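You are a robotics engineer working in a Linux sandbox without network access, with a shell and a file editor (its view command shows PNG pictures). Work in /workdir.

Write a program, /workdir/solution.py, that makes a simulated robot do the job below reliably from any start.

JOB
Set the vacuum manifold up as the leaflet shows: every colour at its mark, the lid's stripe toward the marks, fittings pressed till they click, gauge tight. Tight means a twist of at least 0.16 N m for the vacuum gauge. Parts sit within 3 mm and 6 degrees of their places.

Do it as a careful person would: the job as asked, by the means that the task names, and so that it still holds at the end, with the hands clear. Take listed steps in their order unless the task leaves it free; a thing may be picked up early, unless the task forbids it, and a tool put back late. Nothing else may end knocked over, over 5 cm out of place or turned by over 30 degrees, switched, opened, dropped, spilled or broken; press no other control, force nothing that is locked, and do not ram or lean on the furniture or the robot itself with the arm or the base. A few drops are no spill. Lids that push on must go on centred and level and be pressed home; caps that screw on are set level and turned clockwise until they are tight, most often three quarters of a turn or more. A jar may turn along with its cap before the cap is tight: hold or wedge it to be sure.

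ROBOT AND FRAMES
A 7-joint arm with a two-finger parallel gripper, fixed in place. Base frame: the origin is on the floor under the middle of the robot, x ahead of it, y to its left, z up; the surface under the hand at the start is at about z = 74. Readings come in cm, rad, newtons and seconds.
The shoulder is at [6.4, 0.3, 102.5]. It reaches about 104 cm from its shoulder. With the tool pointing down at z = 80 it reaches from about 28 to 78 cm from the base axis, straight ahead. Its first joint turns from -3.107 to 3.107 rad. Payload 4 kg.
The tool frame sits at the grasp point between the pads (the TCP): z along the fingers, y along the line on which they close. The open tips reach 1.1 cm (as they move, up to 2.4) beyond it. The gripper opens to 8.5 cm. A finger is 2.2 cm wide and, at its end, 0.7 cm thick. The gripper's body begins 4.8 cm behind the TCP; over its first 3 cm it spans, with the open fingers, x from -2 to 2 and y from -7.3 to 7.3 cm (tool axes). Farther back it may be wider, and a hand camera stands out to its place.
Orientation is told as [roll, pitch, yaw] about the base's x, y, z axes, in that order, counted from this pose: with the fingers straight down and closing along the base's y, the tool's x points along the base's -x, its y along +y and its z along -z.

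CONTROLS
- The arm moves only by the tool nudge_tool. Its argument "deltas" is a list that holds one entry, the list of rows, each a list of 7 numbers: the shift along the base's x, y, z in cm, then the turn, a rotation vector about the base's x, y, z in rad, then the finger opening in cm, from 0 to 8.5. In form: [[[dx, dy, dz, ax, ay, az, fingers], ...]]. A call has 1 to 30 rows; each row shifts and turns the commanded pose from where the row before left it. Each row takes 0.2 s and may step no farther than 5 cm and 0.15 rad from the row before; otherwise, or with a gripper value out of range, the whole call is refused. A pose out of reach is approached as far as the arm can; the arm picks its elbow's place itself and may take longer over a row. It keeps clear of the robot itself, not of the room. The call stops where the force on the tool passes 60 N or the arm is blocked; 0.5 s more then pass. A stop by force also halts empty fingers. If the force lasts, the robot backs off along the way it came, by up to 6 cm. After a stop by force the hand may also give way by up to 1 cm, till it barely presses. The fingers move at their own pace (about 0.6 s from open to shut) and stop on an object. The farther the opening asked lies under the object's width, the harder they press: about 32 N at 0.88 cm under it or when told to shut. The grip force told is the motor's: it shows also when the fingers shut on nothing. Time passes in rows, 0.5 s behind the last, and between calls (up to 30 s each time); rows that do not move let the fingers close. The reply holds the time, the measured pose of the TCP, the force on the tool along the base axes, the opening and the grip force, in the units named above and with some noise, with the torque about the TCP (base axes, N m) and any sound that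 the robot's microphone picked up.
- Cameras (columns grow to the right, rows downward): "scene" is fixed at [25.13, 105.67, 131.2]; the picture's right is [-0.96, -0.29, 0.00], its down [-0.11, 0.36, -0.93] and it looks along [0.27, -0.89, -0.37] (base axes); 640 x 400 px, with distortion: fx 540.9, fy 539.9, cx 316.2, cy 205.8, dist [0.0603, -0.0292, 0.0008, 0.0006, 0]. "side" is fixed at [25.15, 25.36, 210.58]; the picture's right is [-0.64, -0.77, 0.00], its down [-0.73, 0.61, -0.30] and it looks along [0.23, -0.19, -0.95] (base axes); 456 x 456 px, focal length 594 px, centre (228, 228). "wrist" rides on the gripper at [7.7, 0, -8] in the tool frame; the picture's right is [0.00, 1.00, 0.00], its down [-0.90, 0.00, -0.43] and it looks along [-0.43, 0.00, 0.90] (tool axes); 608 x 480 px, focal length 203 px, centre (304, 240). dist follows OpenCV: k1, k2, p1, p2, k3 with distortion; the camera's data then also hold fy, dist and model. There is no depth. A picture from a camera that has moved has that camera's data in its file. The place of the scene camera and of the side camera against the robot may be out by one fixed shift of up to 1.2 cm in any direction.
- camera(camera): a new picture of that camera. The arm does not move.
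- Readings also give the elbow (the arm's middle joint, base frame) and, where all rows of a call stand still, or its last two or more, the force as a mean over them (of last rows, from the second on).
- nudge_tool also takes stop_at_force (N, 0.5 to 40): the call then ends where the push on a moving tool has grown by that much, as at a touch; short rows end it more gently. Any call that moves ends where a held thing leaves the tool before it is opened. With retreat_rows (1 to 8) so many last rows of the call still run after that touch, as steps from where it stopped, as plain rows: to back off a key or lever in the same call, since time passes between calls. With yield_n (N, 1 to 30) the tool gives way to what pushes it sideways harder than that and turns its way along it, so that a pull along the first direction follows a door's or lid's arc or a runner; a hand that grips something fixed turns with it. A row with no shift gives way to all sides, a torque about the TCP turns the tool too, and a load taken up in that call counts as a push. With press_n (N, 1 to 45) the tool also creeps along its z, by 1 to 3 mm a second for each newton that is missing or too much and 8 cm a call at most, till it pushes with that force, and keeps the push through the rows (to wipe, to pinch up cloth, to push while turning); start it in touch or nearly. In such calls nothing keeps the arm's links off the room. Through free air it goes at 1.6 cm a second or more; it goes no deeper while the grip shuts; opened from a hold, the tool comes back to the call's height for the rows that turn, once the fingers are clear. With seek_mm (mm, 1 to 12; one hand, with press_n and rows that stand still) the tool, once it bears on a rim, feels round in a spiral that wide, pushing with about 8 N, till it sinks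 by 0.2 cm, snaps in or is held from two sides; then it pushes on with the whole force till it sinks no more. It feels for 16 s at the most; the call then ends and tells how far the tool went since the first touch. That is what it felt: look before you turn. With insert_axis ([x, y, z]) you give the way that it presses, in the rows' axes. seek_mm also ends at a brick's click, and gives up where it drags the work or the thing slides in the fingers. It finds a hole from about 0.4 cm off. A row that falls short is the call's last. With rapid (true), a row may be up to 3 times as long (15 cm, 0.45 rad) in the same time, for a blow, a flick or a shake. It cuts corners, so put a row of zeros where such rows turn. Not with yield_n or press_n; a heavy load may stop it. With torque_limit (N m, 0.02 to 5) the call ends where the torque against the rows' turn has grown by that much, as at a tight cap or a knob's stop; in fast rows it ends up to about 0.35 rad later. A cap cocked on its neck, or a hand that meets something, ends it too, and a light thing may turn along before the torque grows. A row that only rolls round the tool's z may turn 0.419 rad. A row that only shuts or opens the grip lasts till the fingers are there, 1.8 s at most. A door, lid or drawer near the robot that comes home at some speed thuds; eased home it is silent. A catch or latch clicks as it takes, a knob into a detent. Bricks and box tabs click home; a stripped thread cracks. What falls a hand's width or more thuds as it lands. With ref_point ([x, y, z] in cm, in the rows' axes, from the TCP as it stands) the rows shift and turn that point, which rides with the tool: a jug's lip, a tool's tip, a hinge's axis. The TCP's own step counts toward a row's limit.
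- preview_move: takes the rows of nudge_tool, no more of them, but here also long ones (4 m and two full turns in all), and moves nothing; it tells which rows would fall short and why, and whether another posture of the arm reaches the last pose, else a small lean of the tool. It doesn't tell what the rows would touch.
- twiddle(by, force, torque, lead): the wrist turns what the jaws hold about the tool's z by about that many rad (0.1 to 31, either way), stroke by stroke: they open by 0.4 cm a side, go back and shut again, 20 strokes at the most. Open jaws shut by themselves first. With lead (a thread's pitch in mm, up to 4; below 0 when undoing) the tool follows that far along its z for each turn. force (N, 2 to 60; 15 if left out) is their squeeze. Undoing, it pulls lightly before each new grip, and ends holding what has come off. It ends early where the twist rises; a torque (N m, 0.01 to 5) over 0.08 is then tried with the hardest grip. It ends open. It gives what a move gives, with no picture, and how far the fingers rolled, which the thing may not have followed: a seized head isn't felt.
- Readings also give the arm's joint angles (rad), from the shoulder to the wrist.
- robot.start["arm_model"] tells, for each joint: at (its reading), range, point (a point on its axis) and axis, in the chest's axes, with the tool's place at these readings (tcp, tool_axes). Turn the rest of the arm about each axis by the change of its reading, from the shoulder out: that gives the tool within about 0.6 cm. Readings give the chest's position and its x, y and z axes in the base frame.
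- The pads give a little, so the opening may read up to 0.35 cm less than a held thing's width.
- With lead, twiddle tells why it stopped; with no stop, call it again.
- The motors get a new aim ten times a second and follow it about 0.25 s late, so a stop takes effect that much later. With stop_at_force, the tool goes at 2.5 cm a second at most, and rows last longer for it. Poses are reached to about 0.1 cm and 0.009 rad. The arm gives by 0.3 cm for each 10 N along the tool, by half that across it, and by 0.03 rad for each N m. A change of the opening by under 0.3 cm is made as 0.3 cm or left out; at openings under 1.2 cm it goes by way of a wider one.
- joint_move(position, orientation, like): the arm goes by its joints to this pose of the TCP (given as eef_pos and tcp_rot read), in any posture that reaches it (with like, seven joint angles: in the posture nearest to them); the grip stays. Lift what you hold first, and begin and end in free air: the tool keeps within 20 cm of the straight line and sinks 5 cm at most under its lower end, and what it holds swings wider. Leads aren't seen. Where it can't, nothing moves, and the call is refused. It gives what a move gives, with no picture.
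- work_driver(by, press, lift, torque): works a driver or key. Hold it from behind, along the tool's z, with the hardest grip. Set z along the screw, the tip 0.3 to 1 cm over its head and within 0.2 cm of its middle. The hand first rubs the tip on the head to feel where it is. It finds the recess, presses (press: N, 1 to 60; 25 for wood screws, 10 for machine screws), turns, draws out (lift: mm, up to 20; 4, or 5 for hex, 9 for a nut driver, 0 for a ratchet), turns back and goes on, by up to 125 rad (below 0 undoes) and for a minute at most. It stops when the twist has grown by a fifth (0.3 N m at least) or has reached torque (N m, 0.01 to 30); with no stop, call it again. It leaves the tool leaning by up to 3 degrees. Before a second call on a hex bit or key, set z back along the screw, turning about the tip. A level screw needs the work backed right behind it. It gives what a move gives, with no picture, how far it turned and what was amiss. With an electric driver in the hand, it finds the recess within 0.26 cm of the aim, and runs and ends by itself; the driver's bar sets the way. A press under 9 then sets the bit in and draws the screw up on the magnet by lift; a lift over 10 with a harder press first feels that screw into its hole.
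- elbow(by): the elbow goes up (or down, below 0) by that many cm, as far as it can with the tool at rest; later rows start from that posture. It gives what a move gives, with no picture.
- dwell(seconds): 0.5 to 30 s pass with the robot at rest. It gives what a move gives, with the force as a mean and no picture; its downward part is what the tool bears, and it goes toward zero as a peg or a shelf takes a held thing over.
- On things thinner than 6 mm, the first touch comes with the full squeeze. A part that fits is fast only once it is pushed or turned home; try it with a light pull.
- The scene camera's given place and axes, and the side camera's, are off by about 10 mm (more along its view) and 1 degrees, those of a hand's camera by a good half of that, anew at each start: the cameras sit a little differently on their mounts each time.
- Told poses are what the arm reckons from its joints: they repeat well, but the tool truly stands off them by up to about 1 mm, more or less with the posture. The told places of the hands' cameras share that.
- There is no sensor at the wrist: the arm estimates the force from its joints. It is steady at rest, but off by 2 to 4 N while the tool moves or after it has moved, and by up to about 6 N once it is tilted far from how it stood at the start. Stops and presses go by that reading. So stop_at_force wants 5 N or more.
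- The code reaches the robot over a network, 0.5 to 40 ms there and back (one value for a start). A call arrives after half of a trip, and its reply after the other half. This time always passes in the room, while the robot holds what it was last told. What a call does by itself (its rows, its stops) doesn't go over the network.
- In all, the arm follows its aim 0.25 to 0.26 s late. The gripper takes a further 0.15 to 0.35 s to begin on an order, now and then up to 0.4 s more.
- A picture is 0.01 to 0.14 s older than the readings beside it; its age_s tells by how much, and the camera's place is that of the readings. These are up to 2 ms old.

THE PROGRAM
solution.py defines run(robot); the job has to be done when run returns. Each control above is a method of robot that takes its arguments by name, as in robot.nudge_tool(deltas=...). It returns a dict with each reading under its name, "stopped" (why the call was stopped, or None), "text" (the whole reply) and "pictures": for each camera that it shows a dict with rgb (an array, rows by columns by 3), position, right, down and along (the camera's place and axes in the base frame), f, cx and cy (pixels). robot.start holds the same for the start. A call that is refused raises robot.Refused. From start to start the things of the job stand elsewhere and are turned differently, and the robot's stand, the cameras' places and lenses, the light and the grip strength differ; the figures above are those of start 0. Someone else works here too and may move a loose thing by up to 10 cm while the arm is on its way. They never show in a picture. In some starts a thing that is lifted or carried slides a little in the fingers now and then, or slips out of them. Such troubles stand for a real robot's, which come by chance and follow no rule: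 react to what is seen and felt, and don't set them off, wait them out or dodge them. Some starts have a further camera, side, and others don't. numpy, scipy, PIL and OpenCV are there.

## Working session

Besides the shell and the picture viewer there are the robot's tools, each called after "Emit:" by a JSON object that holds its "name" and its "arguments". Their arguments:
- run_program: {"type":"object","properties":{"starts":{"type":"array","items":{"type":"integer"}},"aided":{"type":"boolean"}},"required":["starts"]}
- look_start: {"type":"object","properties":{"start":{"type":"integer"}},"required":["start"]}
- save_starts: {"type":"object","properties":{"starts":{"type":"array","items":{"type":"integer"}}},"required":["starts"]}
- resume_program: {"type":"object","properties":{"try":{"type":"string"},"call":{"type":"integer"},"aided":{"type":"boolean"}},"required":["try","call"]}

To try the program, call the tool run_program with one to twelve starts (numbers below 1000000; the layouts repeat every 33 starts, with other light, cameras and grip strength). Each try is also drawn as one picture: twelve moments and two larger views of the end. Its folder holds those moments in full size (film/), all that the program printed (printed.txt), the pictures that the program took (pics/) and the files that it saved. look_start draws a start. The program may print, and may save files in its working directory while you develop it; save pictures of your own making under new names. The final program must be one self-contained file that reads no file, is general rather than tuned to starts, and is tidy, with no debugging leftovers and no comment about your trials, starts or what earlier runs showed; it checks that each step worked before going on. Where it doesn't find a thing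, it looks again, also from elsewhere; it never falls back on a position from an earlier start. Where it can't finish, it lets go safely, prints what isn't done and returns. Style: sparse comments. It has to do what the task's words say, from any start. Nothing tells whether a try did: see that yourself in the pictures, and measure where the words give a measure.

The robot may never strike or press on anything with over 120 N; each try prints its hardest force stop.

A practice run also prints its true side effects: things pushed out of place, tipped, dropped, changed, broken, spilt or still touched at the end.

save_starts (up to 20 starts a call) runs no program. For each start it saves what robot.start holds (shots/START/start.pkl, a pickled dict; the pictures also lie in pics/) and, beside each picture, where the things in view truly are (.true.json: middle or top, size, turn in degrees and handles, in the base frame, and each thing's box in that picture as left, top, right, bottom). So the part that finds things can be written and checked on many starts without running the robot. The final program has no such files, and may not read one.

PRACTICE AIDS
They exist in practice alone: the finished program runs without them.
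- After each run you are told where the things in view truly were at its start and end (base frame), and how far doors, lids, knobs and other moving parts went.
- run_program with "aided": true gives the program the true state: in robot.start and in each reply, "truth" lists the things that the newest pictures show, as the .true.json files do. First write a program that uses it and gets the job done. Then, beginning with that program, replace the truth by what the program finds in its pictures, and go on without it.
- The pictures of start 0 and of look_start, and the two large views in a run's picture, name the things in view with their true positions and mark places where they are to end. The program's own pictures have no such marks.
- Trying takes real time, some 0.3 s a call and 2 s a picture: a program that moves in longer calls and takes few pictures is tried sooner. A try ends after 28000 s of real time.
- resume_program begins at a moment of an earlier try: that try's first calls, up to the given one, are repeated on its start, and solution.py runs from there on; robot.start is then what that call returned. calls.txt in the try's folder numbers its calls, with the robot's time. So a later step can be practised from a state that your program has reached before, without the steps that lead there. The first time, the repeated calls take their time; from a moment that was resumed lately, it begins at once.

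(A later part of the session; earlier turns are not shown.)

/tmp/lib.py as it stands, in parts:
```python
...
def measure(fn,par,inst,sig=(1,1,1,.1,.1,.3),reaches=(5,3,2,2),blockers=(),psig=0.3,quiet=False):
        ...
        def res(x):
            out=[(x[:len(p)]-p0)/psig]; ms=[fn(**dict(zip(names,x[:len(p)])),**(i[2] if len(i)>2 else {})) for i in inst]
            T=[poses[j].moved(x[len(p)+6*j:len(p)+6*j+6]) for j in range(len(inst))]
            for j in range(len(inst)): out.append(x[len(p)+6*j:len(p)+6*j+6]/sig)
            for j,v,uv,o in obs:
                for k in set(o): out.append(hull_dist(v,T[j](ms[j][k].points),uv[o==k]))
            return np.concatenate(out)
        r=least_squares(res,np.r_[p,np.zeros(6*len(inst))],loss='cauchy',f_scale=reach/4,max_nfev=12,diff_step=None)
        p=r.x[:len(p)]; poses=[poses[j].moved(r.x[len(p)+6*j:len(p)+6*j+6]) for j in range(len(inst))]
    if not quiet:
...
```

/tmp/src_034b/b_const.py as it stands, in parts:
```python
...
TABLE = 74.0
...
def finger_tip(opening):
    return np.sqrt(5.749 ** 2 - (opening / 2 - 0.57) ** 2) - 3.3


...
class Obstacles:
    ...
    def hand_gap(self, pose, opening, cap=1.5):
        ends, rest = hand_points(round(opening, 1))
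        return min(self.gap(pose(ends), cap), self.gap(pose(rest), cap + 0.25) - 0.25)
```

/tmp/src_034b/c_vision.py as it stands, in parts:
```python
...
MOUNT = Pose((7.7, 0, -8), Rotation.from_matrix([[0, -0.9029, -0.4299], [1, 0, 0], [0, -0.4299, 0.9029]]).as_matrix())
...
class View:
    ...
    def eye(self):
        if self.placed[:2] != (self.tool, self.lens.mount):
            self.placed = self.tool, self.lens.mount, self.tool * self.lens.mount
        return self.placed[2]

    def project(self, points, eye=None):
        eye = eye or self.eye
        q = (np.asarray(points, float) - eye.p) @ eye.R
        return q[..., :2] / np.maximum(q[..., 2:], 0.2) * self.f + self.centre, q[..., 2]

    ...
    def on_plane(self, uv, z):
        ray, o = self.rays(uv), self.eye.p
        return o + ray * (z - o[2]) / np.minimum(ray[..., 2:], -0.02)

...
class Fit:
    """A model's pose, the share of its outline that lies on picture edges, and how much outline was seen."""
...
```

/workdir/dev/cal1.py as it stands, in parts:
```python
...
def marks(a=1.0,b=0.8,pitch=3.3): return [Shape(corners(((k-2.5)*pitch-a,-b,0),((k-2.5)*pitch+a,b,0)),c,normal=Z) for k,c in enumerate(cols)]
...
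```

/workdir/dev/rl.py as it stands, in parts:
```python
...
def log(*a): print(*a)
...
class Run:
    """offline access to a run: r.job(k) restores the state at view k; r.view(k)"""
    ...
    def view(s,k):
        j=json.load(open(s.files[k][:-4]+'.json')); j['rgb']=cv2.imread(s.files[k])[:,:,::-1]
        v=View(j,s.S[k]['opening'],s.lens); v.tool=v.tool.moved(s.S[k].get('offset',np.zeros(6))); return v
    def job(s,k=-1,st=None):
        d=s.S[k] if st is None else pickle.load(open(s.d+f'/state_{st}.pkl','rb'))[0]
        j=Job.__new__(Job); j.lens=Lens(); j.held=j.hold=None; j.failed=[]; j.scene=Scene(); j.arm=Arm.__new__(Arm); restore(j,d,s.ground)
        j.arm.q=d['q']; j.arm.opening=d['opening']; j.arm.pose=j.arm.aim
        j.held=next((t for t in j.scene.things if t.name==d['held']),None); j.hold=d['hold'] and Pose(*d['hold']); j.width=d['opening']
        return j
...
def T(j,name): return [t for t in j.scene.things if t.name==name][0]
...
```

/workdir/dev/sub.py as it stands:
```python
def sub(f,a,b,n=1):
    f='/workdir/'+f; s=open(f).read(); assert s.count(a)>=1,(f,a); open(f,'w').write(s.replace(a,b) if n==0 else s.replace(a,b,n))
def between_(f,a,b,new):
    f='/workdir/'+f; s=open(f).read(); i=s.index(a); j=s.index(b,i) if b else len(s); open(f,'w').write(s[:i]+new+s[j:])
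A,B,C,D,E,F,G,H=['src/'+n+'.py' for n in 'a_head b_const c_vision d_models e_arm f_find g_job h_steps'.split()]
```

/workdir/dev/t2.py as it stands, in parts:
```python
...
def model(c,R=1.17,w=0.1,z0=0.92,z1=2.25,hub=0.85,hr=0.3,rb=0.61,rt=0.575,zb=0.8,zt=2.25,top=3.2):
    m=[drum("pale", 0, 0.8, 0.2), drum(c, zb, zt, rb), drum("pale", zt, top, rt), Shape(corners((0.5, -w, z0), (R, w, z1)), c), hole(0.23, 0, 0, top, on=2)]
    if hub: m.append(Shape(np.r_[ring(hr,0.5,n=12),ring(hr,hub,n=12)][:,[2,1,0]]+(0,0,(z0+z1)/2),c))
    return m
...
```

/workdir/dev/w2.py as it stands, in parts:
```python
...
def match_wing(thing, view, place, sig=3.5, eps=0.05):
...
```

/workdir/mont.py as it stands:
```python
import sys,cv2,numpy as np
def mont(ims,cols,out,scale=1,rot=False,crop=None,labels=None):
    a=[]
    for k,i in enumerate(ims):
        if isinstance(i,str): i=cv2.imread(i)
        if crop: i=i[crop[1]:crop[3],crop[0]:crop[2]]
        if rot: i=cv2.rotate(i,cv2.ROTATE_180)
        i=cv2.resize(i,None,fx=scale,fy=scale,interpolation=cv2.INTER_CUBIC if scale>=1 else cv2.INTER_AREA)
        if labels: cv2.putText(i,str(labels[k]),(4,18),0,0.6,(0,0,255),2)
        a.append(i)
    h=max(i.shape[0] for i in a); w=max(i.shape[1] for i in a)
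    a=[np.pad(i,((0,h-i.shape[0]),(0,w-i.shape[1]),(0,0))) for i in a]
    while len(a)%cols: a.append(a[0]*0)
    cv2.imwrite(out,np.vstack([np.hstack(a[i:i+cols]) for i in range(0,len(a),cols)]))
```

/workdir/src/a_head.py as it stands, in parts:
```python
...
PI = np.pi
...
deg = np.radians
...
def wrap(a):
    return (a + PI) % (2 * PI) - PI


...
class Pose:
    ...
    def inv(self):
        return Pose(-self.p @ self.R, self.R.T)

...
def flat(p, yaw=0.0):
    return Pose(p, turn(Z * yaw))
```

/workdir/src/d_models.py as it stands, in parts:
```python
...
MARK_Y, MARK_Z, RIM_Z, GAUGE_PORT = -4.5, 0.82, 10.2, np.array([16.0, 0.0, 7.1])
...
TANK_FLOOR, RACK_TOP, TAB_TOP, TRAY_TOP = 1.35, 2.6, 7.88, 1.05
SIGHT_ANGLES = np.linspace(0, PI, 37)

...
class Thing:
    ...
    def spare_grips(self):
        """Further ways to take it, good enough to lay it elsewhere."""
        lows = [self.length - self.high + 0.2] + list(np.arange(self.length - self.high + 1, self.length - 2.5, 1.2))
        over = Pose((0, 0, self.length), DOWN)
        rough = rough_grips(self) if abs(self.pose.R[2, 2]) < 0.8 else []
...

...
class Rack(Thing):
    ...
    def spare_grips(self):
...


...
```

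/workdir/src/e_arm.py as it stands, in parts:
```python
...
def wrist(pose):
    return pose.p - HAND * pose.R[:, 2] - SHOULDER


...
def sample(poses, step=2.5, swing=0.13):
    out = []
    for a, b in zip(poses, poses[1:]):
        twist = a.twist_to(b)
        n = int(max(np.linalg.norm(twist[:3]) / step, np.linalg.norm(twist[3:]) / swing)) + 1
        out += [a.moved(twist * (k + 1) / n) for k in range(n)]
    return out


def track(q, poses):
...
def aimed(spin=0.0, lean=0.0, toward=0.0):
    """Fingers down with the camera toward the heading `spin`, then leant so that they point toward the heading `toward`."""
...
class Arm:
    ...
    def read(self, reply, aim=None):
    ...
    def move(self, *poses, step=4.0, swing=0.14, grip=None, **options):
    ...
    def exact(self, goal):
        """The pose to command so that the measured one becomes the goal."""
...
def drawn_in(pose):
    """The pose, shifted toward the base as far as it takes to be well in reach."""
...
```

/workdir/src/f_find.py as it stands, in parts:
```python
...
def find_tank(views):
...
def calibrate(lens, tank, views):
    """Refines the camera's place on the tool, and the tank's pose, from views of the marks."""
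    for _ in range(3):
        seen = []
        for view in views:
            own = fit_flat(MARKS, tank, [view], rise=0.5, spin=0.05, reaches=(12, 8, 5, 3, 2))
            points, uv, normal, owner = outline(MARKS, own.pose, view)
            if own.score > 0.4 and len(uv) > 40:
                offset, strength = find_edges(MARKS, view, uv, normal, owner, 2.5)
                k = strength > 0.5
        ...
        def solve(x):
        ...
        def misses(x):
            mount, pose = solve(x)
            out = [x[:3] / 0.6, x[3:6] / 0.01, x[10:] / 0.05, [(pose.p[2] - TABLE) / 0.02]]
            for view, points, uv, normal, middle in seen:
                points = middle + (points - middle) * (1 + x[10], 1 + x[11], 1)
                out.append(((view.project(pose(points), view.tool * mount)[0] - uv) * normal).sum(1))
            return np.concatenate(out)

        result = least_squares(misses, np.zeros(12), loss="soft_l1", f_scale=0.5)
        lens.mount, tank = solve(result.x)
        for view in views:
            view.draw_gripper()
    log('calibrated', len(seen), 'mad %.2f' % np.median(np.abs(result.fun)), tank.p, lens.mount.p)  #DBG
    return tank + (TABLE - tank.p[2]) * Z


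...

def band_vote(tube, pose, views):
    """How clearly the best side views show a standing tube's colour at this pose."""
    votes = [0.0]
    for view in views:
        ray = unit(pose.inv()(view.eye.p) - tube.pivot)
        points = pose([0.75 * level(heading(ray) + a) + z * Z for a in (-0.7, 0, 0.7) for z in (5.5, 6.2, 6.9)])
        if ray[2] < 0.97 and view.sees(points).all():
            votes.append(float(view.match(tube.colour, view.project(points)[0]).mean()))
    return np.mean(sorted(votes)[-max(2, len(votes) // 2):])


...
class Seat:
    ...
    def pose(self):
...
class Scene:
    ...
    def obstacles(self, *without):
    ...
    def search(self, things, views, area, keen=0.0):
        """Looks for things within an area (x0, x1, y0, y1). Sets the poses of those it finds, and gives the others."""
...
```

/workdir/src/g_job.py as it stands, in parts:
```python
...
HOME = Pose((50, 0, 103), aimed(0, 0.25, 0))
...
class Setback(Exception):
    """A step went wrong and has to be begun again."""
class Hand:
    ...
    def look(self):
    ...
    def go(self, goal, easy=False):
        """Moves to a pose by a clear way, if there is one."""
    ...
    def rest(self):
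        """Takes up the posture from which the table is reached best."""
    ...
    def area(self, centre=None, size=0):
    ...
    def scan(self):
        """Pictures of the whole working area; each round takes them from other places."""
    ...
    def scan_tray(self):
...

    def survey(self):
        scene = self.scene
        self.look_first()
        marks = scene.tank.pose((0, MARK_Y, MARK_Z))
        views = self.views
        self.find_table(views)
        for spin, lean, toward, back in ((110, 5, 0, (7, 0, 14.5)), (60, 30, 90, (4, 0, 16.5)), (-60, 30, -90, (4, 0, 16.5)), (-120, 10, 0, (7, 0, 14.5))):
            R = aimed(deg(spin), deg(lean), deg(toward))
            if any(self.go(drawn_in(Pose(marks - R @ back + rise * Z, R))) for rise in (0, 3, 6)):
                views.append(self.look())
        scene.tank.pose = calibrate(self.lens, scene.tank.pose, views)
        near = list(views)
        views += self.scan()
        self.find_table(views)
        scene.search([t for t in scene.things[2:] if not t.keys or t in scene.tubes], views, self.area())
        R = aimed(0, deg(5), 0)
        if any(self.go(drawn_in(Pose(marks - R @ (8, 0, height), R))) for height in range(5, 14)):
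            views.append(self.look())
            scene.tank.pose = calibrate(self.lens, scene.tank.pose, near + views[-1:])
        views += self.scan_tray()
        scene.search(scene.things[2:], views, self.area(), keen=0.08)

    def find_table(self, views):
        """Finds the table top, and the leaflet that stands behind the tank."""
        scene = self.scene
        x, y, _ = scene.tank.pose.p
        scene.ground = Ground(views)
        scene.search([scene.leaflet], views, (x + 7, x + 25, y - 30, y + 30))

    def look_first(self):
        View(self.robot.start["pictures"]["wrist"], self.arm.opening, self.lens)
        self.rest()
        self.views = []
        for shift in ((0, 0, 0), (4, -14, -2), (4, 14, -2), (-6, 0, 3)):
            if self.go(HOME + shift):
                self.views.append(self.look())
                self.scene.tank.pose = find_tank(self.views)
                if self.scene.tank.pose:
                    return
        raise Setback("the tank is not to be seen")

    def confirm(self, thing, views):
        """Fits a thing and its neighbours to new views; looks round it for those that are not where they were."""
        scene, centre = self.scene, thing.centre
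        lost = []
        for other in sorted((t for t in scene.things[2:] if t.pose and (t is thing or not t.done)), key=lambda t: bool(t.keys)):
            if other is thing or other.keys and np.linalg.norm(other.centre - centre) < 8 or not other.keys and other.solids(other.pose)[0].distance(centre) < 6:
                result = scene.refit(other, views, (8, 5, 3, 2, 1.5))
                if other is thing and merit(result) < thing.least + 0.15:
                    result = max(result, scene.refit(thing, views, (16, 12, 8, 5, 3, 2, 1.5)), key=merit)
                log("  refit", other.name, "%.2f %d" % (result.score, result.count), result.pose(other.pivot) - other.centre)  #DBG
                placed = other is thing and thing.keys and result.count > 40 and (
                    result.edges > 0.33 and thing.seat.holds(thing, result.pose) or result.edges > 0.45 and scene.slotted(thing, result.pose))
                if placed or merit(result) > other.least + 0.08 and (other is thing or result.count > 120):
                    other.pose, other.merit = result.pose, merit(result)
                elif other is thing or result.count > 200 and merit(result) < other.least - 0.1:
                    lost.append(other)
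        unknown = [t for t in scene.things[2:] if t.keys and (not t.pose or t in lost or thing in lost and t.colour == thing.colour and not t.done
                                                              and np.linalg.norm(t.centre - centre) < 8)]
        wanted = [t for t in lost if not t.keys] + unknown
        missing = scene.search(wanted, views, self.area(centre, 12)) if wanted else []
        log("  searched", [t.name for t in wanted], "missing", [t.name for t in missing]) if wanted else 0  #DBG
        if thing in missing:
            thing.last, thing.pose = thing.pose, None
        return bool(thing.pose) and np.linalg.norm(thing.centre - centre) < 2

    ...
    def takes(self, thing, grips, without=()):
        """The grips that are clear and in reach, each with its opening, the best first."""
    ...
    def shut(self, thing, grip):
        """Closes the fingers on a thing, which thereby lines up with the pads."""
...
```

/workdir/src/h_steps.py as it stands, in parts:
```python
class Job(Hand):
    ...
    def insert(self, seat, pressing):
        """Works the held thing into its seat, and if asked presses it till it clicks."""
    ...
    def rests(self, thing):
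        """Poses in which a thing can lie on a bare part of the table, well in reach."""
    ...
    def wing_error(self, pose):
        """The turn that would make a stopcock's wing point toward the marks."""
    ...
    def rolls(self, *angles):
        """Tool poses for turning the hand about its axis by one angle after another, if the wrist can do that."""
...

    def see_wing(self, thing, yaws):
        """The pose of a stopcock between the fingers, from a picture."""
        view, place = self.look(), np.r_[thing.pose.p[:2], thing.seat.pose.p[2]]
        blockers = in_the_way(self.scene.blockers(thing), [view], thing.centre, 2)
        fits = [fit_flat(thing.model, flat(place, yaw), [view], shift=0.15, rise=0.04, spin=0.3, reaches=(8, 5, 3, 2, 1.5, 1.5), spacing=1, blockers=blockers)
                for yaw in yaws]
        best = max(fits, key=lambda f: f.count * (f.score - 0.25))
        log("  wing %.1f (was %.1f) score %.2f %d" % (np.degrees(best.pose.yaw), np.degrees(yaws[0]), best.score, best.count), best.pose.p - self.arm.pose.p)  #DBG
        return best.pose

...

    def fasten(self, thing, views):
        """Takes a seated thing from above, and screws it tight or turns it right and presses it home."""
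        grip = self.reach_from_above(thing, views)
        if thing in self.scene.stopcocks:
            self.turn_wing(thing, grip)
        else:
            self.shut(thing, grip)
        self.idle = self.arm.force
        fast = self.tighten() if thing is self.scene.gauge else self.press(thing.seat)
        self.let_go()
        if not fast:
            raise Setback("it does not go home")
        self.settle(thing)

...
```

```bash
cd /workdir/dev; python3 - <<'E'
from sub import *
sub(F,'def band_vote(','''def match_wing(thing, view, place):
    """The pose of a standing stopcock that is seen from close above, by the outline of its coloured body and wing."""
    middle = place + thing.pivot
    centre = view.project(middle)[0]
    rgb, free, share = (cv2.warpAffine(image, np.c_[4 * np.eye(2), 128 - 4 * centre], (256, 256), flags=cv2.INTER_CUBIC)
                        for image in (view.rgb, view.free.astype(np.float32), view.share(thing.colour)))
    grey = rgb.mean(2, keepdims=True)
    chroma = (rgb - grey) / (grey + 0.05)
    chroma -= np.median(chroma, (0, 1))
    tint = np.average(chroma[88:-88, 88:-88].reshape(-1, 3), 0, share[88:-88, 88:-88].ravel() + 1e-3)
    image = np.clip((chroma @ tint - np.linalg.norm(np.cross(chroma, tint), axis=2)) / (tint @ tint), 0, 1).astype(np.float32)

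    def match(yaw):
        drawing = np.zeros((192, 192), np.float32)
        for shape in (thing.model[k] for k in (1, 3, 2)):
            uv = (view.project(flat(place, yaw)(shape.points))[0] - centre) * 4 + 96
            cv2.fillConvexPoly(drawing, cv2.convexHull(np.int32(np.round(uv * 16))), float(shape.kind == thing.colour), shift=4)
        drawing = cv2.GaussianBlur(drawing, (0, 0), 3.5) * free[32:-32, 32:-32]
        _, score, _, at = cv2.minMaxLoc(cv2.matchTemplate(image, drawing, cv2.TM_CCOEFF_NORMED))
        return score, yaw, *at

    rough = max(map(match, deg(np.arange(0, 360, 10))))[1]
    fine = np.array([match(rough + a) for a in deg(np.arange(-10, 11))])
    score, yaw, *at = np.average(fine, 0, np.exp((fine[:, 0] - fine[:, 0].max()) / 0.002))
    return Fit(flat(view.on_plane(centre + (np.array(at) - 32) / 4, middle[2]) - thing.pivot, yaw), score, 100)


def band_vote(''')
between_(H,'    def see_wing(self','    def fasten(self','''    def see_wing(self, thing):
        """Takes a stopcock's pose from a picture of it between the open fingers, and sets these evenly round its head. Tells how far the wing is from the camera's side."""
        arm, floor = self.arm, thing.seat.pose.p[2]
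        result = match_wing(thing, self.look(), np.r_[thing.pose.p[:2], floor + 0.08])
        log("  wing %.1f (was %.1f) score %.2f 0" % (np.degrees(result.pose.yaw), np.degrees(thing.pose.yaw), result.score), result.pose.p - arm.pose.p)  #DBG
        if result.score < 0.6:
            raise Setback("it is not between the fingers")
        thing.pose = result.pose
        shift = np.r_[thing.pose.p[:2], floor + thing.lows[0] + 0.15] - arm.pose(Z * finger_tip(thing.width))
        self.move(arm.exact(arm.pose + np.clip(shift, -0.3, 0.3)), step=0.3)
        return wrap(thing.pose.yaw - arm.pose.yaw)

    def turn_wing(self, thing, grip):
        """Grips the stopcock between the open fingers by two facets of its head, and turns its wing toward the marks."""
        arm = self.arm
        for _ in range(3):
            aside = self.see_wing(thing)
            if abs(aside) < 0.6:
                break
            self.move(*next(filter(None, (self.rolls(aside - a * np.sign(aside)) for a in (0, FACET, 2 * PI))), [arm.aim]))
        else:
            raise Setback("its wing is not to be seen")
        yaw, error = thing.pose.yaw, self.wing_error(thing.pose)
        first = next((aside + k * FACET for k in sorted(range(-8, 9), key=abs) if self.rolls(aside + k * FACET, error + 0.05 * np.sign(error))), 0)
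        self.move(*self.rolls(first))
        if abs(first) > 0.15 and abs(self.see_wing(thing)) > abs(aside):
            thing.pose = flat(thing.pose.p, yaw)
        self.move(*self.rolls((wrap(thing.pose.yaw - arm.pose.yaw) + FACET / 2) % FACET - FACET / 2) or [arm.aim])
        self.shut(thing, grip)
        for _ in range(3):
            error = self.wing_error(arm.pose * self.hold)
            log("  turn %.1f" % np.degrees(error), "rel %.1f" % np.degrees(wrap(thing.pose.yaw - arm.pose.yaw)))  #DBG
            if abs(error) < 0.012:
                return
            self.move(*self.rolls(error) or [arm.aim])
        if abs(self.wing_error(arm.pose * self.hold)) > 0.04:
            raise Setback("its wing cannot be turned")

''')
sub(D,'SIGHT_ANGLES =','FACET = PI / 8  # a stopcock\'s head has sixteen sides\nSIGHT_ANGLES =')
E
head -60 ../runs/035_start56/log.txt | cut -c1-160; python3 rl.py 035_start56 3 1 250 - 0 1 2 3 4 10
```

```text
   5    11   look 0
   7    15   look 1
   9    17   look 2
  11    22   look 3
  13    25   look 4
  13    25 calibrated 1 mad 0.12 [71.56 -5.73 74.  ] [ 7.41  0.   -7.26]
  15    29   look 5
  17    31   look 6
  19    33   look 7
  21    35   look 8
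  23    37   look 9
  25    52   look 10
  25    52 calibrated 1 mad 0.12 [71.56 -5.73 74.  ] [ 7.41  0.   -7.27]
  27    55   look 11
  29    58   look 12
  31    60   look 13
  33    61   look 14
  35    63   look 15
  35    63 MARK survey real 238
  35    63 missing ['plug']
  35    63 gauge trouble 0.2
  37    98   look 16
  39   100   look 17
  39   100   refit lid tray 0.50 617 [-0.07 -0.    0.  ]
  39   100   refit gauge 0.78 560 [0.01 0.11 0.52]
  39   100   searched ['plug'] missing ['plug']
  39   100   at [ 53.65 -42.04  75.02] [-0.  0.  1.] yaw 0.0 merit 0.78 seat [ 75.5  -21.24  80.6 ]
  39   100   grip cost 0.14 open 5.25 lean 8 [0.21 0.   4.24] axis [ 0.14  0.   -0.99] tried 1
  43   112   look 18
  43   112   last look 0.05 182 aside 0.09, all 0.42 [-0.01  0.    0.  ]
  43   112   SETBACK it has been moved
  45   114 gauge trouble 1.4
  48   117   look 19
  50   120   look 20
  50   120   refit lid tray 0.10 554 [-0.01  0.09  0.  ]
  50   120   refit gauge 0.00 482 [ 0.04  0.04 -0.13]
  50   120   searched ['lid tray', 'gauge', 'plug'] missing ['lid tray', 'plug']
  52   123   look 21
  54   124   look 22
  54   124   refit lid tray 0.07 517 [0.09 0.02 0.  ]
  54   124   refit gauge 0.74 521 [ 0.76 -0.01  1.11]
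  54   124   searched ['lid tray', 'plug'] missing ['plug']
  54   124   at [ 52.77 -43.29  75.04] [-0. -0.  1.] yaw 0.2 merit 0.74 seat [ 75.5  -21.24  80.6 ]
  54   124   grip cost 0.14 open 5.25 lean 8 [0.21 0.   4.24] axis [ 0.14  0.   -0.99] tried 1
  58   132   look 23
  58   132   last look 0.07 182 aside 0.08, all 0.37 [-0.  0. -0.]
  58   132   SETBACK it has been moved
  60   135 gauge trouble 2.6
  67   152   look 24
  69   153   look 25
  69   153   refit lid tray 0.06 569 [ 0.06 -0.11 -0.  ]
  69   153   refit gauge 0.00 536 [ 0.15 -0.11 -0.17]
  69   153   searched ['lid tray', 'gauge', 'plug'] missing ['lid tray', 'plug']
  69   153   at [ 53.68 -41.96  75.17] [0. 0. 1.] yaw -0.2 merit 0.75 seat [ 75.5  -21.24  80.6 ]
  69   153   grip cost 0.14 open 5.25 lean 8 [0.21 0.   4.24] axis [ 0.14  0.   -0.99] tried 1
  73   164   look 26
  73   164   last look 0.07 179 aside 0.14, all 0.39 [ 0.   -0.   -0.01]
  73   164   SETBACK it has been moved
  75   166 gauge trouble 3.8
  78   169   look 27
```

View /workdir/v/a.png

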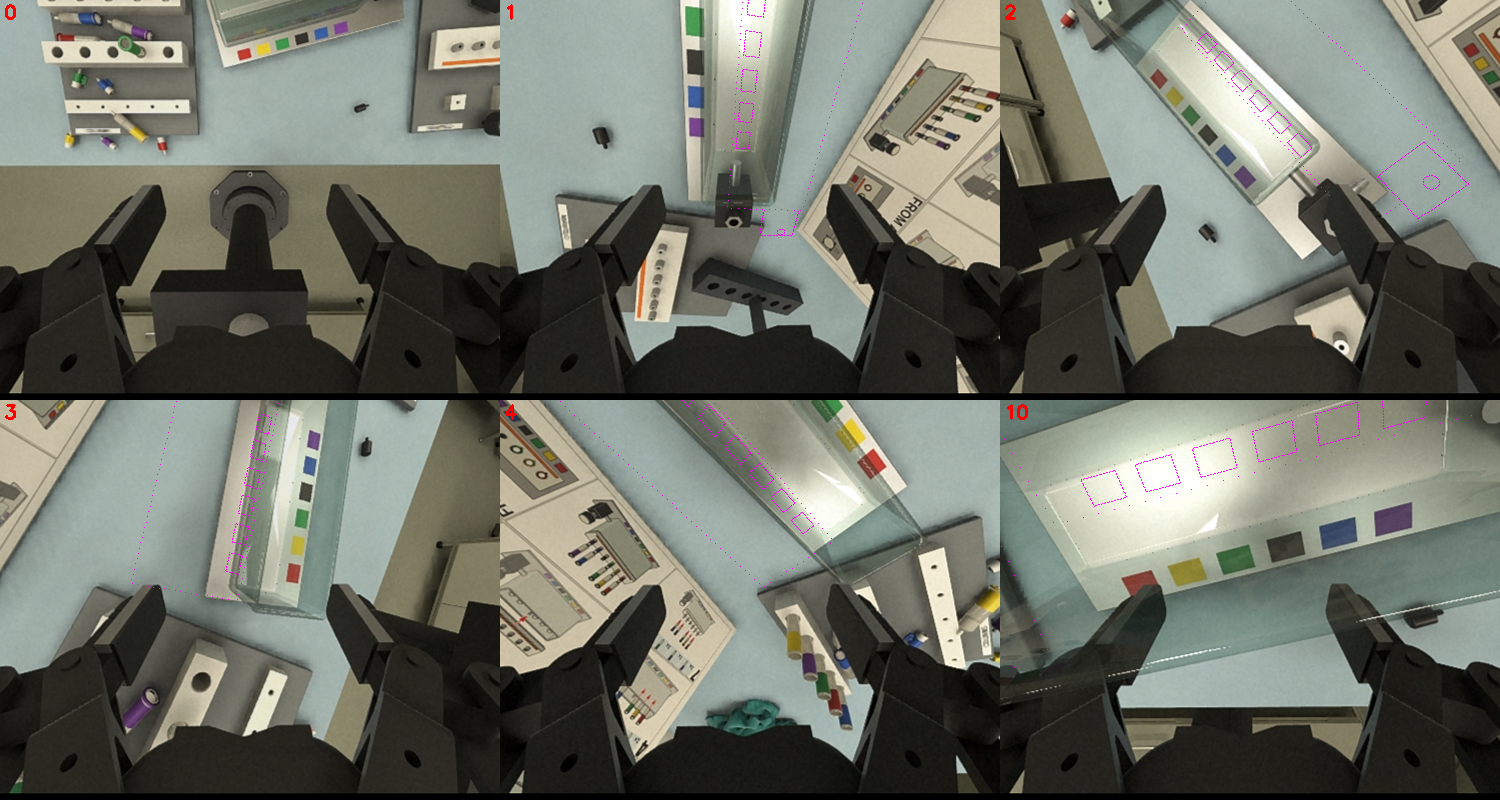

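```bash
cd /workdir/dev; python3 - <<'E'
from sub import *
sub(F,'''    """Refines the camera's place on the tool, and the tank's pose, from views of the marks."""''','''    """Refines the camera's place on the tool, and the tank's pose, from views of the marks. Gives that pose, and whether the views agree."""''')
sub(F,'''            return np.concatenate(out)

        result = least_squares(misses, np.zeros(12), loss="soft_l1", f_scale=0.5)''','''            return out

        result = least_squares(lambda x: np.concatenate(misses(x)), np.zeros(12), loss="soft_l1", f_scale=0.5)''')
sub(F,'''tank.p, lens.mount.p)  #DBG
    return tank + (TABLE - tank.p[2]) * Z''','''tank.p, lens.mount.p, np.array(errors))  #DBG
    return tank + (TABLE - tank.p[2]) * Z, len(seen) > max(2, len(views) - 2) and max(errors) < 0.9''')
sub(F,'''        lens.mount, tank = solve(result.x)''','''        errors = [np.abs(miss).mean() for miss in misses(result.x)[4:]]
        lens.mount, tank = solve(result.x)''')
between_(G,'    def survey(self):','    def find_table','''    def look_closer(self, poses):
        """A picture of the tank from the first of the poses that can be reached, in a list."""
        if not any(self.go(drawn_in(pose)) for pose in poses):
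            return []
        view = self.look()
        seen = find_tank([view])
        if seen and np.linalg.norm(seen.p - self.scene.tank.pose.p) > 2.5:
            raise Setback("the tank has been moved")
        return [view]

    def learn_lens(self, views, strict):
        self.scene.tank.pose, agreed = calibrate(self.lens, self.scene.tank.pose, views)
        if strict and not agreed:
            raise Setback("the views of the tank disagree")

    def survey(self, strict):
        """Finds the tank, learns how the camera sits, and looks for all things."""
        scene, near = self.scene, self.look_first()
        marks = scene.tank.pose((0, MARK_Y, MARK_Z))
        self.find_table(near)
        for spin, lean, toward, back in ((110, 5, 0, (7, 0, 14.5)), (60, 30, 90, (4, 0, 16.5)), (-60, 30, -90, (4, 0, 16.5)), (-120, 10, 0, (7, 0, 14.5))):
            R = aimed(deg(spin), deg(lean), deg(toward))
            near += self.look_closer(Pose(marks - R @ back + rise * Z, R) for rise in (0, 3, 6))
        self.learn_lens(near, strict)
        views = near + self.scan()
        self.find_table(views)
        scene.search([t for t in scene.things[2:] if not t.keys or t in scene.tubes], views, self.area())
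        R = aimed(0, deg(5), 0)
        low = self.look_closer(Pose(marks - R @ (8, 0, height), R) for height in range(5, 14))
        self.learn_lens(near + low, strict)
        views += low + self.scan_tray()
        scene.search(scene.things[2:], views, self.area(), keen=0.08)

''')
between_(G,'    def look_first(self):','    def confirm','''    def look_first(self):
        """Pictures from the rest pose or beside it, till they show the tank."""
        View(self.robot.start["pictures"]["wrist"], self.arm.opening, self.lens)
        self.rest()
        views = []
        for shift in ((0, 0, 0), (4, -14, -2), (4, 14, -2), (-6, 0, 3)):
            if self.go(HOME + shift):
                views.append(self.look())
                self.scene.tank.pose = find_tank(views)
                if self.scene.tank.pose:
                    return views
        raise Setback("the tank is not to be seen")

''')
sub(H,'''        for _ in range(3):
            try:
                self.survey()''','''        for strict in (True, True, False, False):
            try:
                self.survey(strict)''')
E
cat > cal.py <<'E'
from rl import *
import lib
lib.log=log
for run in sorted(os.listdir('../runs')):
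    if not any(run.startswith(a) for a in sys.argv[1:]): continue
    r=Run(run); L=open(r.d+'/log.txt').read().split('\n'); ks=[int(L[i-1].split()[-1]) for i,l in enumerate(L) if 'calibrated' in l]
    r.lens.mount=MOUNT; V=[r.view(k) for k in range(ks[0]+1)]; t=find_tank(V[:1]) or find_tank(V[:2])
    print(run,[None if find_tank([v]) is None else round(np.linalg.norm(find_tank([v]).p-t.p),1) for v in V])
    t,ok=calibrate(r.lens,t,V); t,ok2=calibrate(r.lens,t,V+[r.view(ks[-1])]); print(ok,ok2)
E
python3 cal.py 035 032
```

```text
032_start0 [np.float64(0.0)]
calibrated 1 mad 0.14 [71.54 -6.5  74.  ] [ 7.67 -0.   -7.88] [0.15]
calibrated 2 mad 0.15 [71.35 -6.51 74.  ] [ 7.6   0.   -7.93] [0.17 0.15]
False False
032_start12 [np.float64(0.0), np.float64(0.3), np.float64(0.2), np.float64(0.1), np.float64(0.3)]
calibrated 5 mad 0.18 [60.69 -6.93 73.99] [ 7.57 -0.04 -7.64] [0.31 0.15 0.2  0.18 0.26]
calibrated 6 mad 0.25 [60.7  -6.93 73.99] [ 7.56  0.02 -7.64] [0.44 0.24 0.27 0.34 0.26 0.22]
True True
032_start15 [np.float64(0.0)]
calibrated 1 mad 0.15 [ 74.02 -11.89  74.  ] [ 7.71 -0.   -8.06] [0.16]
calibrated 2 mad 0.15 [ 73.67 -11.69  74.  ] [ 7.76 -0.   -8.28] [0.17 0.15]
False False
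032_start2 [np.float64(0.0), np.float64(0.8), np.float64(0.3), np.float64(0.7), np.float64(1.0)]
calibrated 5 mad 0.13 [61.82  9.   73.96] [ 8.13  0.3  -9.13] [0.17 0.1  0.33 0.12 0.17]
calibrated 6 mad 0.15 [61.82  9.   73.96] [ 8.15  0.28 -9.14] [0.22 0.13 0.36 0.17 0.15 0.17]
True True
032_start22 [np.float64(0.0), np.float64(0.2), np.float64(0.0), np.float64(0.1), np.float64(0.2)]
calibrated 5 mad 0.16 [63.68 -2.51 73.97] [ 7.6  -0.12 -7.59] [0.22 0.14 0.22 0.15 0.21]
calibrated 6 mad 0.19 [63.68 -2.51 73.97] [ 7.65 -0.19 -7.6 ] [0.26 0.2  0.31 0.2  0.19 0.2 ]
True True
032_start4 [np.float64(0.0), np.float64(0.2), np.float64(0.3), np.float64(0.1), np.float64(0.2)]
calibrated 5 mad 0.14 [61.15  8.34 74.  ] [ 7.86 -0.09 -7.51] [0.28 0.14 0.2  0.14 0.21]
calibrated 6 mad 0.20 [61.15  8.36 74.  ] [ 7.76 -0.04 -7.53] [0.37 0.19 0.3  0.25 0.22 0.24]
True True
032_start9 [np.float64(0.0), np.float64(0.8), np.float64(0.5), np.float64(0.7), np.float64(1.0)]
calibrated 5 mad 0.16 [62.1   2.91 74.  ] [ 7.83  0.28 -7.22] [0.28 0.15 0.21 0.16 0.22]
calibrated 6 mad 0.22 [62.1   2.92 74.  ] [ 7.77  0.28 -7.23] [0.39 0.19 0.35 0.28 0.22 0.24]
True True
035_start37 [np.float64(0.0), np.float64(1.5), np.float64(1.0), np.float64(1.1), np.float64(1.8)]
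calibrated 5 mad 0.14 [61.17  8.38 73.97] [ 7.35  0.53 -7.63] [0.2  0.14 0.16 0.13 0.14]
calibrated 6 mad 0.16 [61.18  8.39 73.99] [ 7.3   0.51 -7.61] [0.24 0.2  0.2  0.18 0.14 0.19]
True True
035_start42 [np.float64(0.0), np.float64(1.3), np.float64(0.9), np.float64(0.6), np.float64(1.0)]
calibrated 5 mad 0.22 [62.17  2.91 73.95] [ 7.97  0.57 -8.65] [0.28 0.25 0.35 0.16 0.28]
calibrated 6 mad 0.24 [62.17  2.9  73.94] [ 7.95  0.5  -8.7 ] [0.38 0.28 0.47 0.25 0.27 0.24]
True True
035_start45 [np.float64(0.0), np.float64(0.9), np.float64(0.6), np.float64(0.6), np.float64(0.8)]
calibrated 5 mad 0.21 [60.64 -6.84 74.  ] [ 7.52  0.41 -8.35] [0.31 0.15 0.24 0.28 0.3 ]
calibrated 6 mad 0.23 [60.63 -6.89 74.03] [ 7.33  0.2  -8.36] [0.4  0.26 0.24 0.36 0.3  0.19]
True True
035_start48 [np.float64(0.0), np.float64(0.5), np.float64(0.3), np.float64(0.4)]
calibrated 4 mad 0.17 [ 73.82 -11.88  74.  ] [ 8.28  0.03 -8.42] [0.18 0.23 0.16 0.2 ]
calibrated 5 mad 0.19 [ 73.82 -11.87  74.01] [ 8.2   0.09 -8.41] [0.2  0.35 0.29 0.18 0.18]
True True
035_start55 [np.float64(0.0), np.float64(1.4), np.float64(0.8), np.float64(0.8), np.float64(1.4)]
calibrated 5 mad 0.26 [63.73 -2.39 74.07] [ 8.08 -0.26 -8.91] [0.22 0.25 0.29 0.36 0.38]
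calibrated 6 mad 0.30 [63.72 -2.38 74.03] [ 8.19 -0.34 -8.95] [0.37 0.26 0.37 0.41 0.47 0.24]
True True
035_start56 [np.float64(0.0), np.float64(5.8), np.float64(7.5), np.float64(7.1), np.float64(8.3)]
calibrated 1 mad 0.12 [71.56 -5.73 74.  ] [ 7.41  0.   -7.26] [0.14]
calibrated 1 mad 0.12 [71.56 -5.73 74.  ] [ 7.41  0.   -7.27] [0.14]
False False
035_start58 [np.float64(0.0), np.float64(1.6), np.float64(1.2), np.float64(1.2), np.float64(1.8)]
calibrated 5 mad 0.19 [66.65 -1.86 74.18] [ 6.72  0.09 -8.35] [0.23 0.22 0.3  0.23 0.21]
calibrated 6 mad 0.24 [66.64 -1.82 74.17] [ 6.78  0.17 -8.37] [0.23 0.32 0.25 0.29 0.27 0.26]
True True
```

```bash
cd /workdir; grep -n -A14 "yellow stopcock trouble" runs/035_start37/log.txt | cut -c1-200 | head -60
```

```text
532: 648  1056 yellow stopcock trouble 0.2
533- 652  1070   look 136
534- 654  1071   look 137
535- 654  1071   refit parts tray 0.84 42 [ 0.08  0.07 -0.  ]
536- 654  1071   refit green column 0.70 249 [0.03 0.03 0.03]
537- 654  1071   refit yellow stopcock 0.67 259 [-0.14 -0.14  0.37]
538- 654  1071   at [60.42 47.81 74.96] [ 1.   -0.01  0.02] yaw 85.0 merit 0.67 seat [61.03 13.29 85.49]
539- 654  1071   hindered by []
540- 654  1071   SETBACK no grip
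541: 656  1079 yellow stopcock trouble 1.4
542- 658  1081   look 138
543- 660  1082   look 139
544- 660  1082   refit parts tray 0.50 45 [-0.09  0.14 -0.  ]
545- 660  1082   refit green column 0.74 283 [-0.03 -0.01  0.05]
546- 660  1082   refit yellow stopcock 0.84 255 [-0.12 -0.11  0.02]
547- 660  1082   at [60.3  47.69 75.03] [ 1.   -0.   -0.02] yaw 91.7 merit 0.84 seat [61.03 13.29 85.49]
548- 660  1082   hindered by []
549- 660  1082   SETBACK no grip
550: 662  1091 yellow stopcock trouble 2.6
551- 664  1093   look 140
552- 666  1094   look 141
553- 666  1094   refit parts tray 0.57 48 [-0.09  0.16 -0.  ]
554- 666  1094   refit green column 0.67 294 [-0.03  0.05 -0.05]
555- 666  1094   refit yellow stopcock 0.84 255 [0.04 0.04 0.25]
556- 666  1094   at [60.33 47.73 75.27] [ 1.   -0.01 -0.01] yaw 91.1 merit 0.84 seat [61.03 13.29 85.49]
557- 666  1094   hindered by []
558- 666  1094   SETBACK no grip
559: 668  1102 yellow stopcock trouble 3.8
560- 670  1104   look 142
561- 672  1105   look 143
562- 672  1105   refit parts tray 0.78 60 [ 0.07  0.01 -0.  ]
563- 672  1105   refit green column 0.71 267 [ 0.05 -0.01  0.  ]
564- 672  1105   refit yellow stopcock 0.88 239 [-0.06  0.03  0.07]
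565- 672  1105   at [60.27 47.76 75.33] [ 1.   -0.   -0.01] yaw 90.7 merit 0.88 seat [61.03 13.29 85.49]
566- 672  1105   hindered by ['green column']
567- 674  1112   look 144
568- 676  1114   look 145
569- 676  1114   refit parts tray 0.64 201 [-0.01  0.13 -0.  ]
570- 676  1114   refit yellow column 0.23 6 [-0.08 -0.07 -0.01]
571- 676  1114   refit green column 0.67 451 [ 0.06 -0.02  0.  ]
572- 676  1114   refit yellow stopcock 0.88 129 [ 0.12 -0.02 -0.26]
573- 676  1114   grip cost 3.00 open 8.11 lean 0 [0.34 0.81 3.65] axis [ 0.26 -0.97 -0.04] tried 1
--
578: 693  1142 yellow stopcock trouble 4.0
579- 695  1148   look 147
580- 697  1149   look 148
581- 697  1149   refit parts tray 0.74 90 [ 0.04 -0.14  0.  ]
582- 697  1149   refit yellow stopcock 0.88 255 [-0.04 -0.    0.19]
583- 697  1149   at [60.35 47.74 75.3 ] [ 1.   -0.01 -0.02] yaw 92.5 merit 0.88 seat [61.03 13.29 85.49]
584- 697  1149   hindered by []
585- 697  1149   shove ['yellow stopcock'] [62.79 50.07 77.85] [-0.9  -2.12  0.  ]
586- 703  1175   shoved [-0.04  0.03  0.09] [ 1.1  1.9 -0.5] None
587: 705  1177 yellow stopcock trouble 4.2
588- 708  1180   look 149
589- 710  1183   look 150
590- 710  1183   refit parts tray 0.67 29 [ 0.08 -0.26 -0.  ]
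591- 710  1183   refit yellow stopcock 0.53 195 [ 0.01  0.72 -0.65]
592- 710  1183   searched ['yellow stopcock'] missing []
593- 710  1183   at [60.14 47.85 74.61] [ 1.   -0.02 -0.  ] yaw 88.9 merit 0.58 seat [61.03 13.29 85.49]
594- 710  1183   hindered by []
```

```bash
cd /workdir/dev; python3 - <<'E'
from sub import *
sub(G,'self.scene.tank.pose.p) > 2.5:','self.scene.tank.pose.p) > 3.5:')
E
sed -n '595,625p' ../runs/035_start37/log.txt | cut -c1-170; python3 rl.py 035_start37 3 4 60 "yellow stopcock" 136:138 137:138 147:149 149:151 150:151 152
```

```text
 710  1183   shove ['yellow stopcock'] [64.88 47.15 77.85] [-3.96  1.68  0.  ]
 715  1199   shoved [-0.01 -0.    0.07] [ 2.   0.6 -1. ] None
 717  1201 yellow stopcock trouble 4.4
 720  1204   look 151
 722  1206   look 152
 722  1206   refit parts tray 0.00 0 [0. 0. 0.]
 722  1206   refit yellow stopcock 0.00 216 [ 0.15 -0.23  0.  ]
 722  1206   searched ['yellow stopcock'] missing []
 724  1208   look 153
 726  1210   look 154
 726  1210   refit parts tray 0.19 35 [ 0.19 -0.11 -0.  ]
 726  1210   refit yellow stopcock 0.48 212 [-0.04 -0.06  0.  ]
 726  1210   searched ['yellow stopcock'] missing []
 726  1210   at [60.14 47.71 74.61] [ 1.   -0.02  0.  ] yaw 88.7 merit 0.48 seat [61.03 13.29 85.49]
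 726  1210   hindered by []
 726  1210   shove ['yellow stopcock'] [64.88 47.01 77.85] [-3.04  1.29  0.  ]
 731  1226   shoved [-0.    0.02  0.03] [ 2.9  0.  -1.2] None
 733  1228 yellow stopcock trouble 4.6
 736  1232   look 155
 738  1234   look 156
 738  1234   refit parts tray 0.64 888 [ 0.01 -0.14  0.01]
 738  1234   refit yellow stopcock 0.00 176 [-0.02 -0.43  0.  ]
 738  1234   searched ['yellow stopcock'] missing []
 738  1234   at [60.13 47.82 74.61] [ 1.   -0.02 -0.  ] yaw 88.7 merit 0.72 seat [61.03 13.29 85.49]
 738  1234   hindered by []
 738  1234   shove ['yellow stopcock'] [64.65 46.95 77.97] [-3.97  1.65  0.  ]
 743  1248   shoved [0.02 0.02 0.06] [ 2.5  0.5 -0.7] None
 745  1250 yellow stopcock trouble 4.8
 748  1257   look 157
 750  1260   look 158
 750  1260   refit parts tray 0.48 92 [ 0.04  0.08 -0.  ]
```

View /workdir/v/a.png

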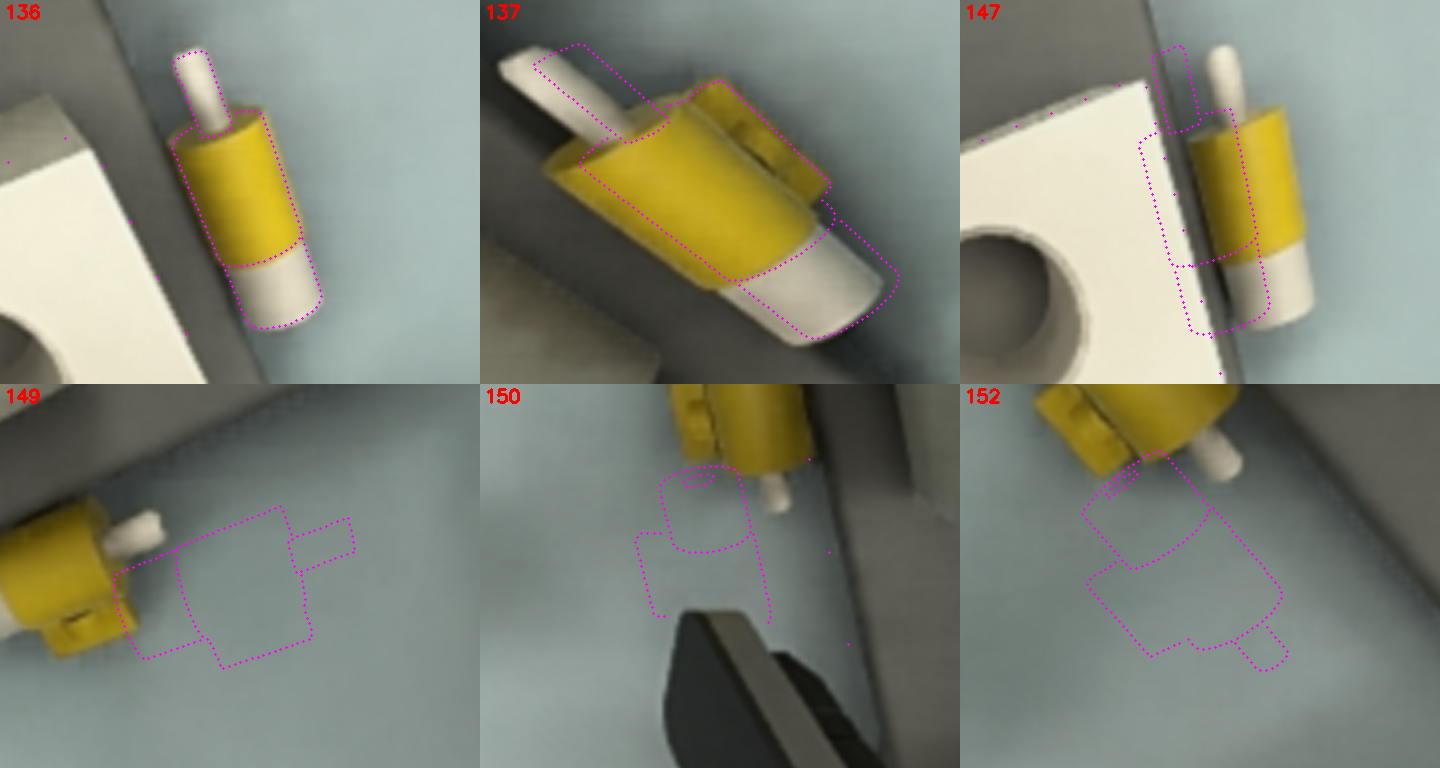

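```bash
cd /workdir/dev; cat why.py; cat > /tmp/d1.py <<'E'
import sys; sys.path.insert(0,'/workdir/dev')
from rl import *
import lib; lib.log=log
r=Run('035_start37')
for k in (140,155):
    j=r.job(k); t=T(j,'yellow stopcock')
    if k==155: t.pose=Pose((60.14,47.71,74.61),t.pose.R)
    print(t.pose.p,t.pose.R[:,2],t.pose.R[:,0], j.scene.parts_tray.pose.inv()(t.centre))
    g=t.spare_grips(); tk=j.takes(t,g); print(len(g),len(tk),[(x.rough,round(x.width,1),round(x.cost,1),o) for x,o in tk[:6]])
    ob=j.scene.obstacles(t)
    rg=[x for x in g if x.rough]; gaps=[ob.hand_gap(t.pose*x.pose,x.width+0.35,0.8) for x in rg]
    for i in np.argsort(gaps)[::-1][:6]: p=t.pose*rg[i].pose; print('  %.2f w%.1f'%(gaps[i],rg[i].width),p.p,p.R[:,2],p.R[:,1],'d%.1f'%np.linalg.norm(wrist(p)))
    print('rests',len(j.rests(t)))
E
python3 /tmp/d1.py
```

```text
from cl import *
def why(name):
    j=get(name); sc=j.scene
    todo=clear(j,name)
    for t in todo:
        others=[o for o in todo if o is not t]
        for lab,g in (('grips',t.grips()),('spare',t.spare_grips())):
            tk=j.takes(t,g); tk2=j.takes(t,g,others)
            inreach=sum(26<np.linalg.norm(wrist(t.pose*x.pose))<72 for x in g)
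            ob=sc.obstacles(t,*others)
            best=max([min(ob.hand_gap(t.pose*x.pose,x.width+0.35,0.8),ob.hand_gap(t.pose*x.pose,x.width,0.8)) for x in g if 26<np.linalg.norm(wrist(t.pose*x.pose))<72],default=-9)
            print('  ',short(t),t.centre.round(1),'r %.0f'%np.hypot(*t.centre[:2]),lab,len(g),'inreach',inreach,'takes',len(tk),'alone',len(tk2),'reachable',sum(reachable(t.pose*x.pose) for x,_ in tk2),'bestgap alone %.2f'%best)
for a in sys.argv[1:]: why(a)
[60.3  47.69 75.03] [ 1.   -0.   -0.02] [-0.01  0.45 -0.89] [16.24 12.07  1.04]
1868 0 []
  -0.15 w3.2 [62.15 48.12 76.98] [-0. -0. -1.] [-0.92  0.39 -0.  ] d74.1
  -0.15 w3.2 [62.15 48.12 76.98] [-0. -0. -1.] [ 0.92 -0.39  0.  ] d74.1
  -0.16 w3.1 [62.23 48.1  76.99] [-0. -0. -1.] [-0.86  0.5  -0.  ] d74.2
  -0.16 w3.1 [62.23 48.1  76.99] [-0. -0. -1.] [ 0.86 -0.5   0.  ] d74.2
  -0.16 w3.3 [62.15 48.46 76.98] [-0. -0. -1.] [-0.97  0.26 -0.  ] d74.4
  -0.16 w3.3 [62.15 48.46 76.98] [-0. -0. -1.] [ 0.97 -0.26  0.  ] d74.4
rests 24
[60.14 47.71 74.61] [ 1.   -0.02  0.  ] [ 0.02  0.91 -0.41] [15.96 12.11  0.64]
1728 0 []
  0.21 w3.2 [61.75 48.42 76.62] [-0. -0. -1.] [ 1.   -0.02  0.  ] d74.0
  0.21 w3.2 [61.75 48.42 76.62] [-0. -0. -1.] [-1.    0.02 -0.  ] d74.0
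  0.16 w3.2 [61.75 48.42 76.49] [-0. -0. -1.] [ 1.   -0.02  0.  ] d74.0
  0.16 w3.2 [61.75 48.42 76.49] [-0. -0. -1.] [-1.    0.02 -0.  ] d74.0
  -0.02 w3.3 [61.51 48.24 76.5 ] [ 0.09  0.08 -0.99] [-0.99 -0.1  -0.1 ] d69.9
  -0.04 w3.3 [61.51 48.24 76.5 ] [ 0.09  0.08 -0.99] [0.99 0.1  0.1 ] d69.9
rests 24
```

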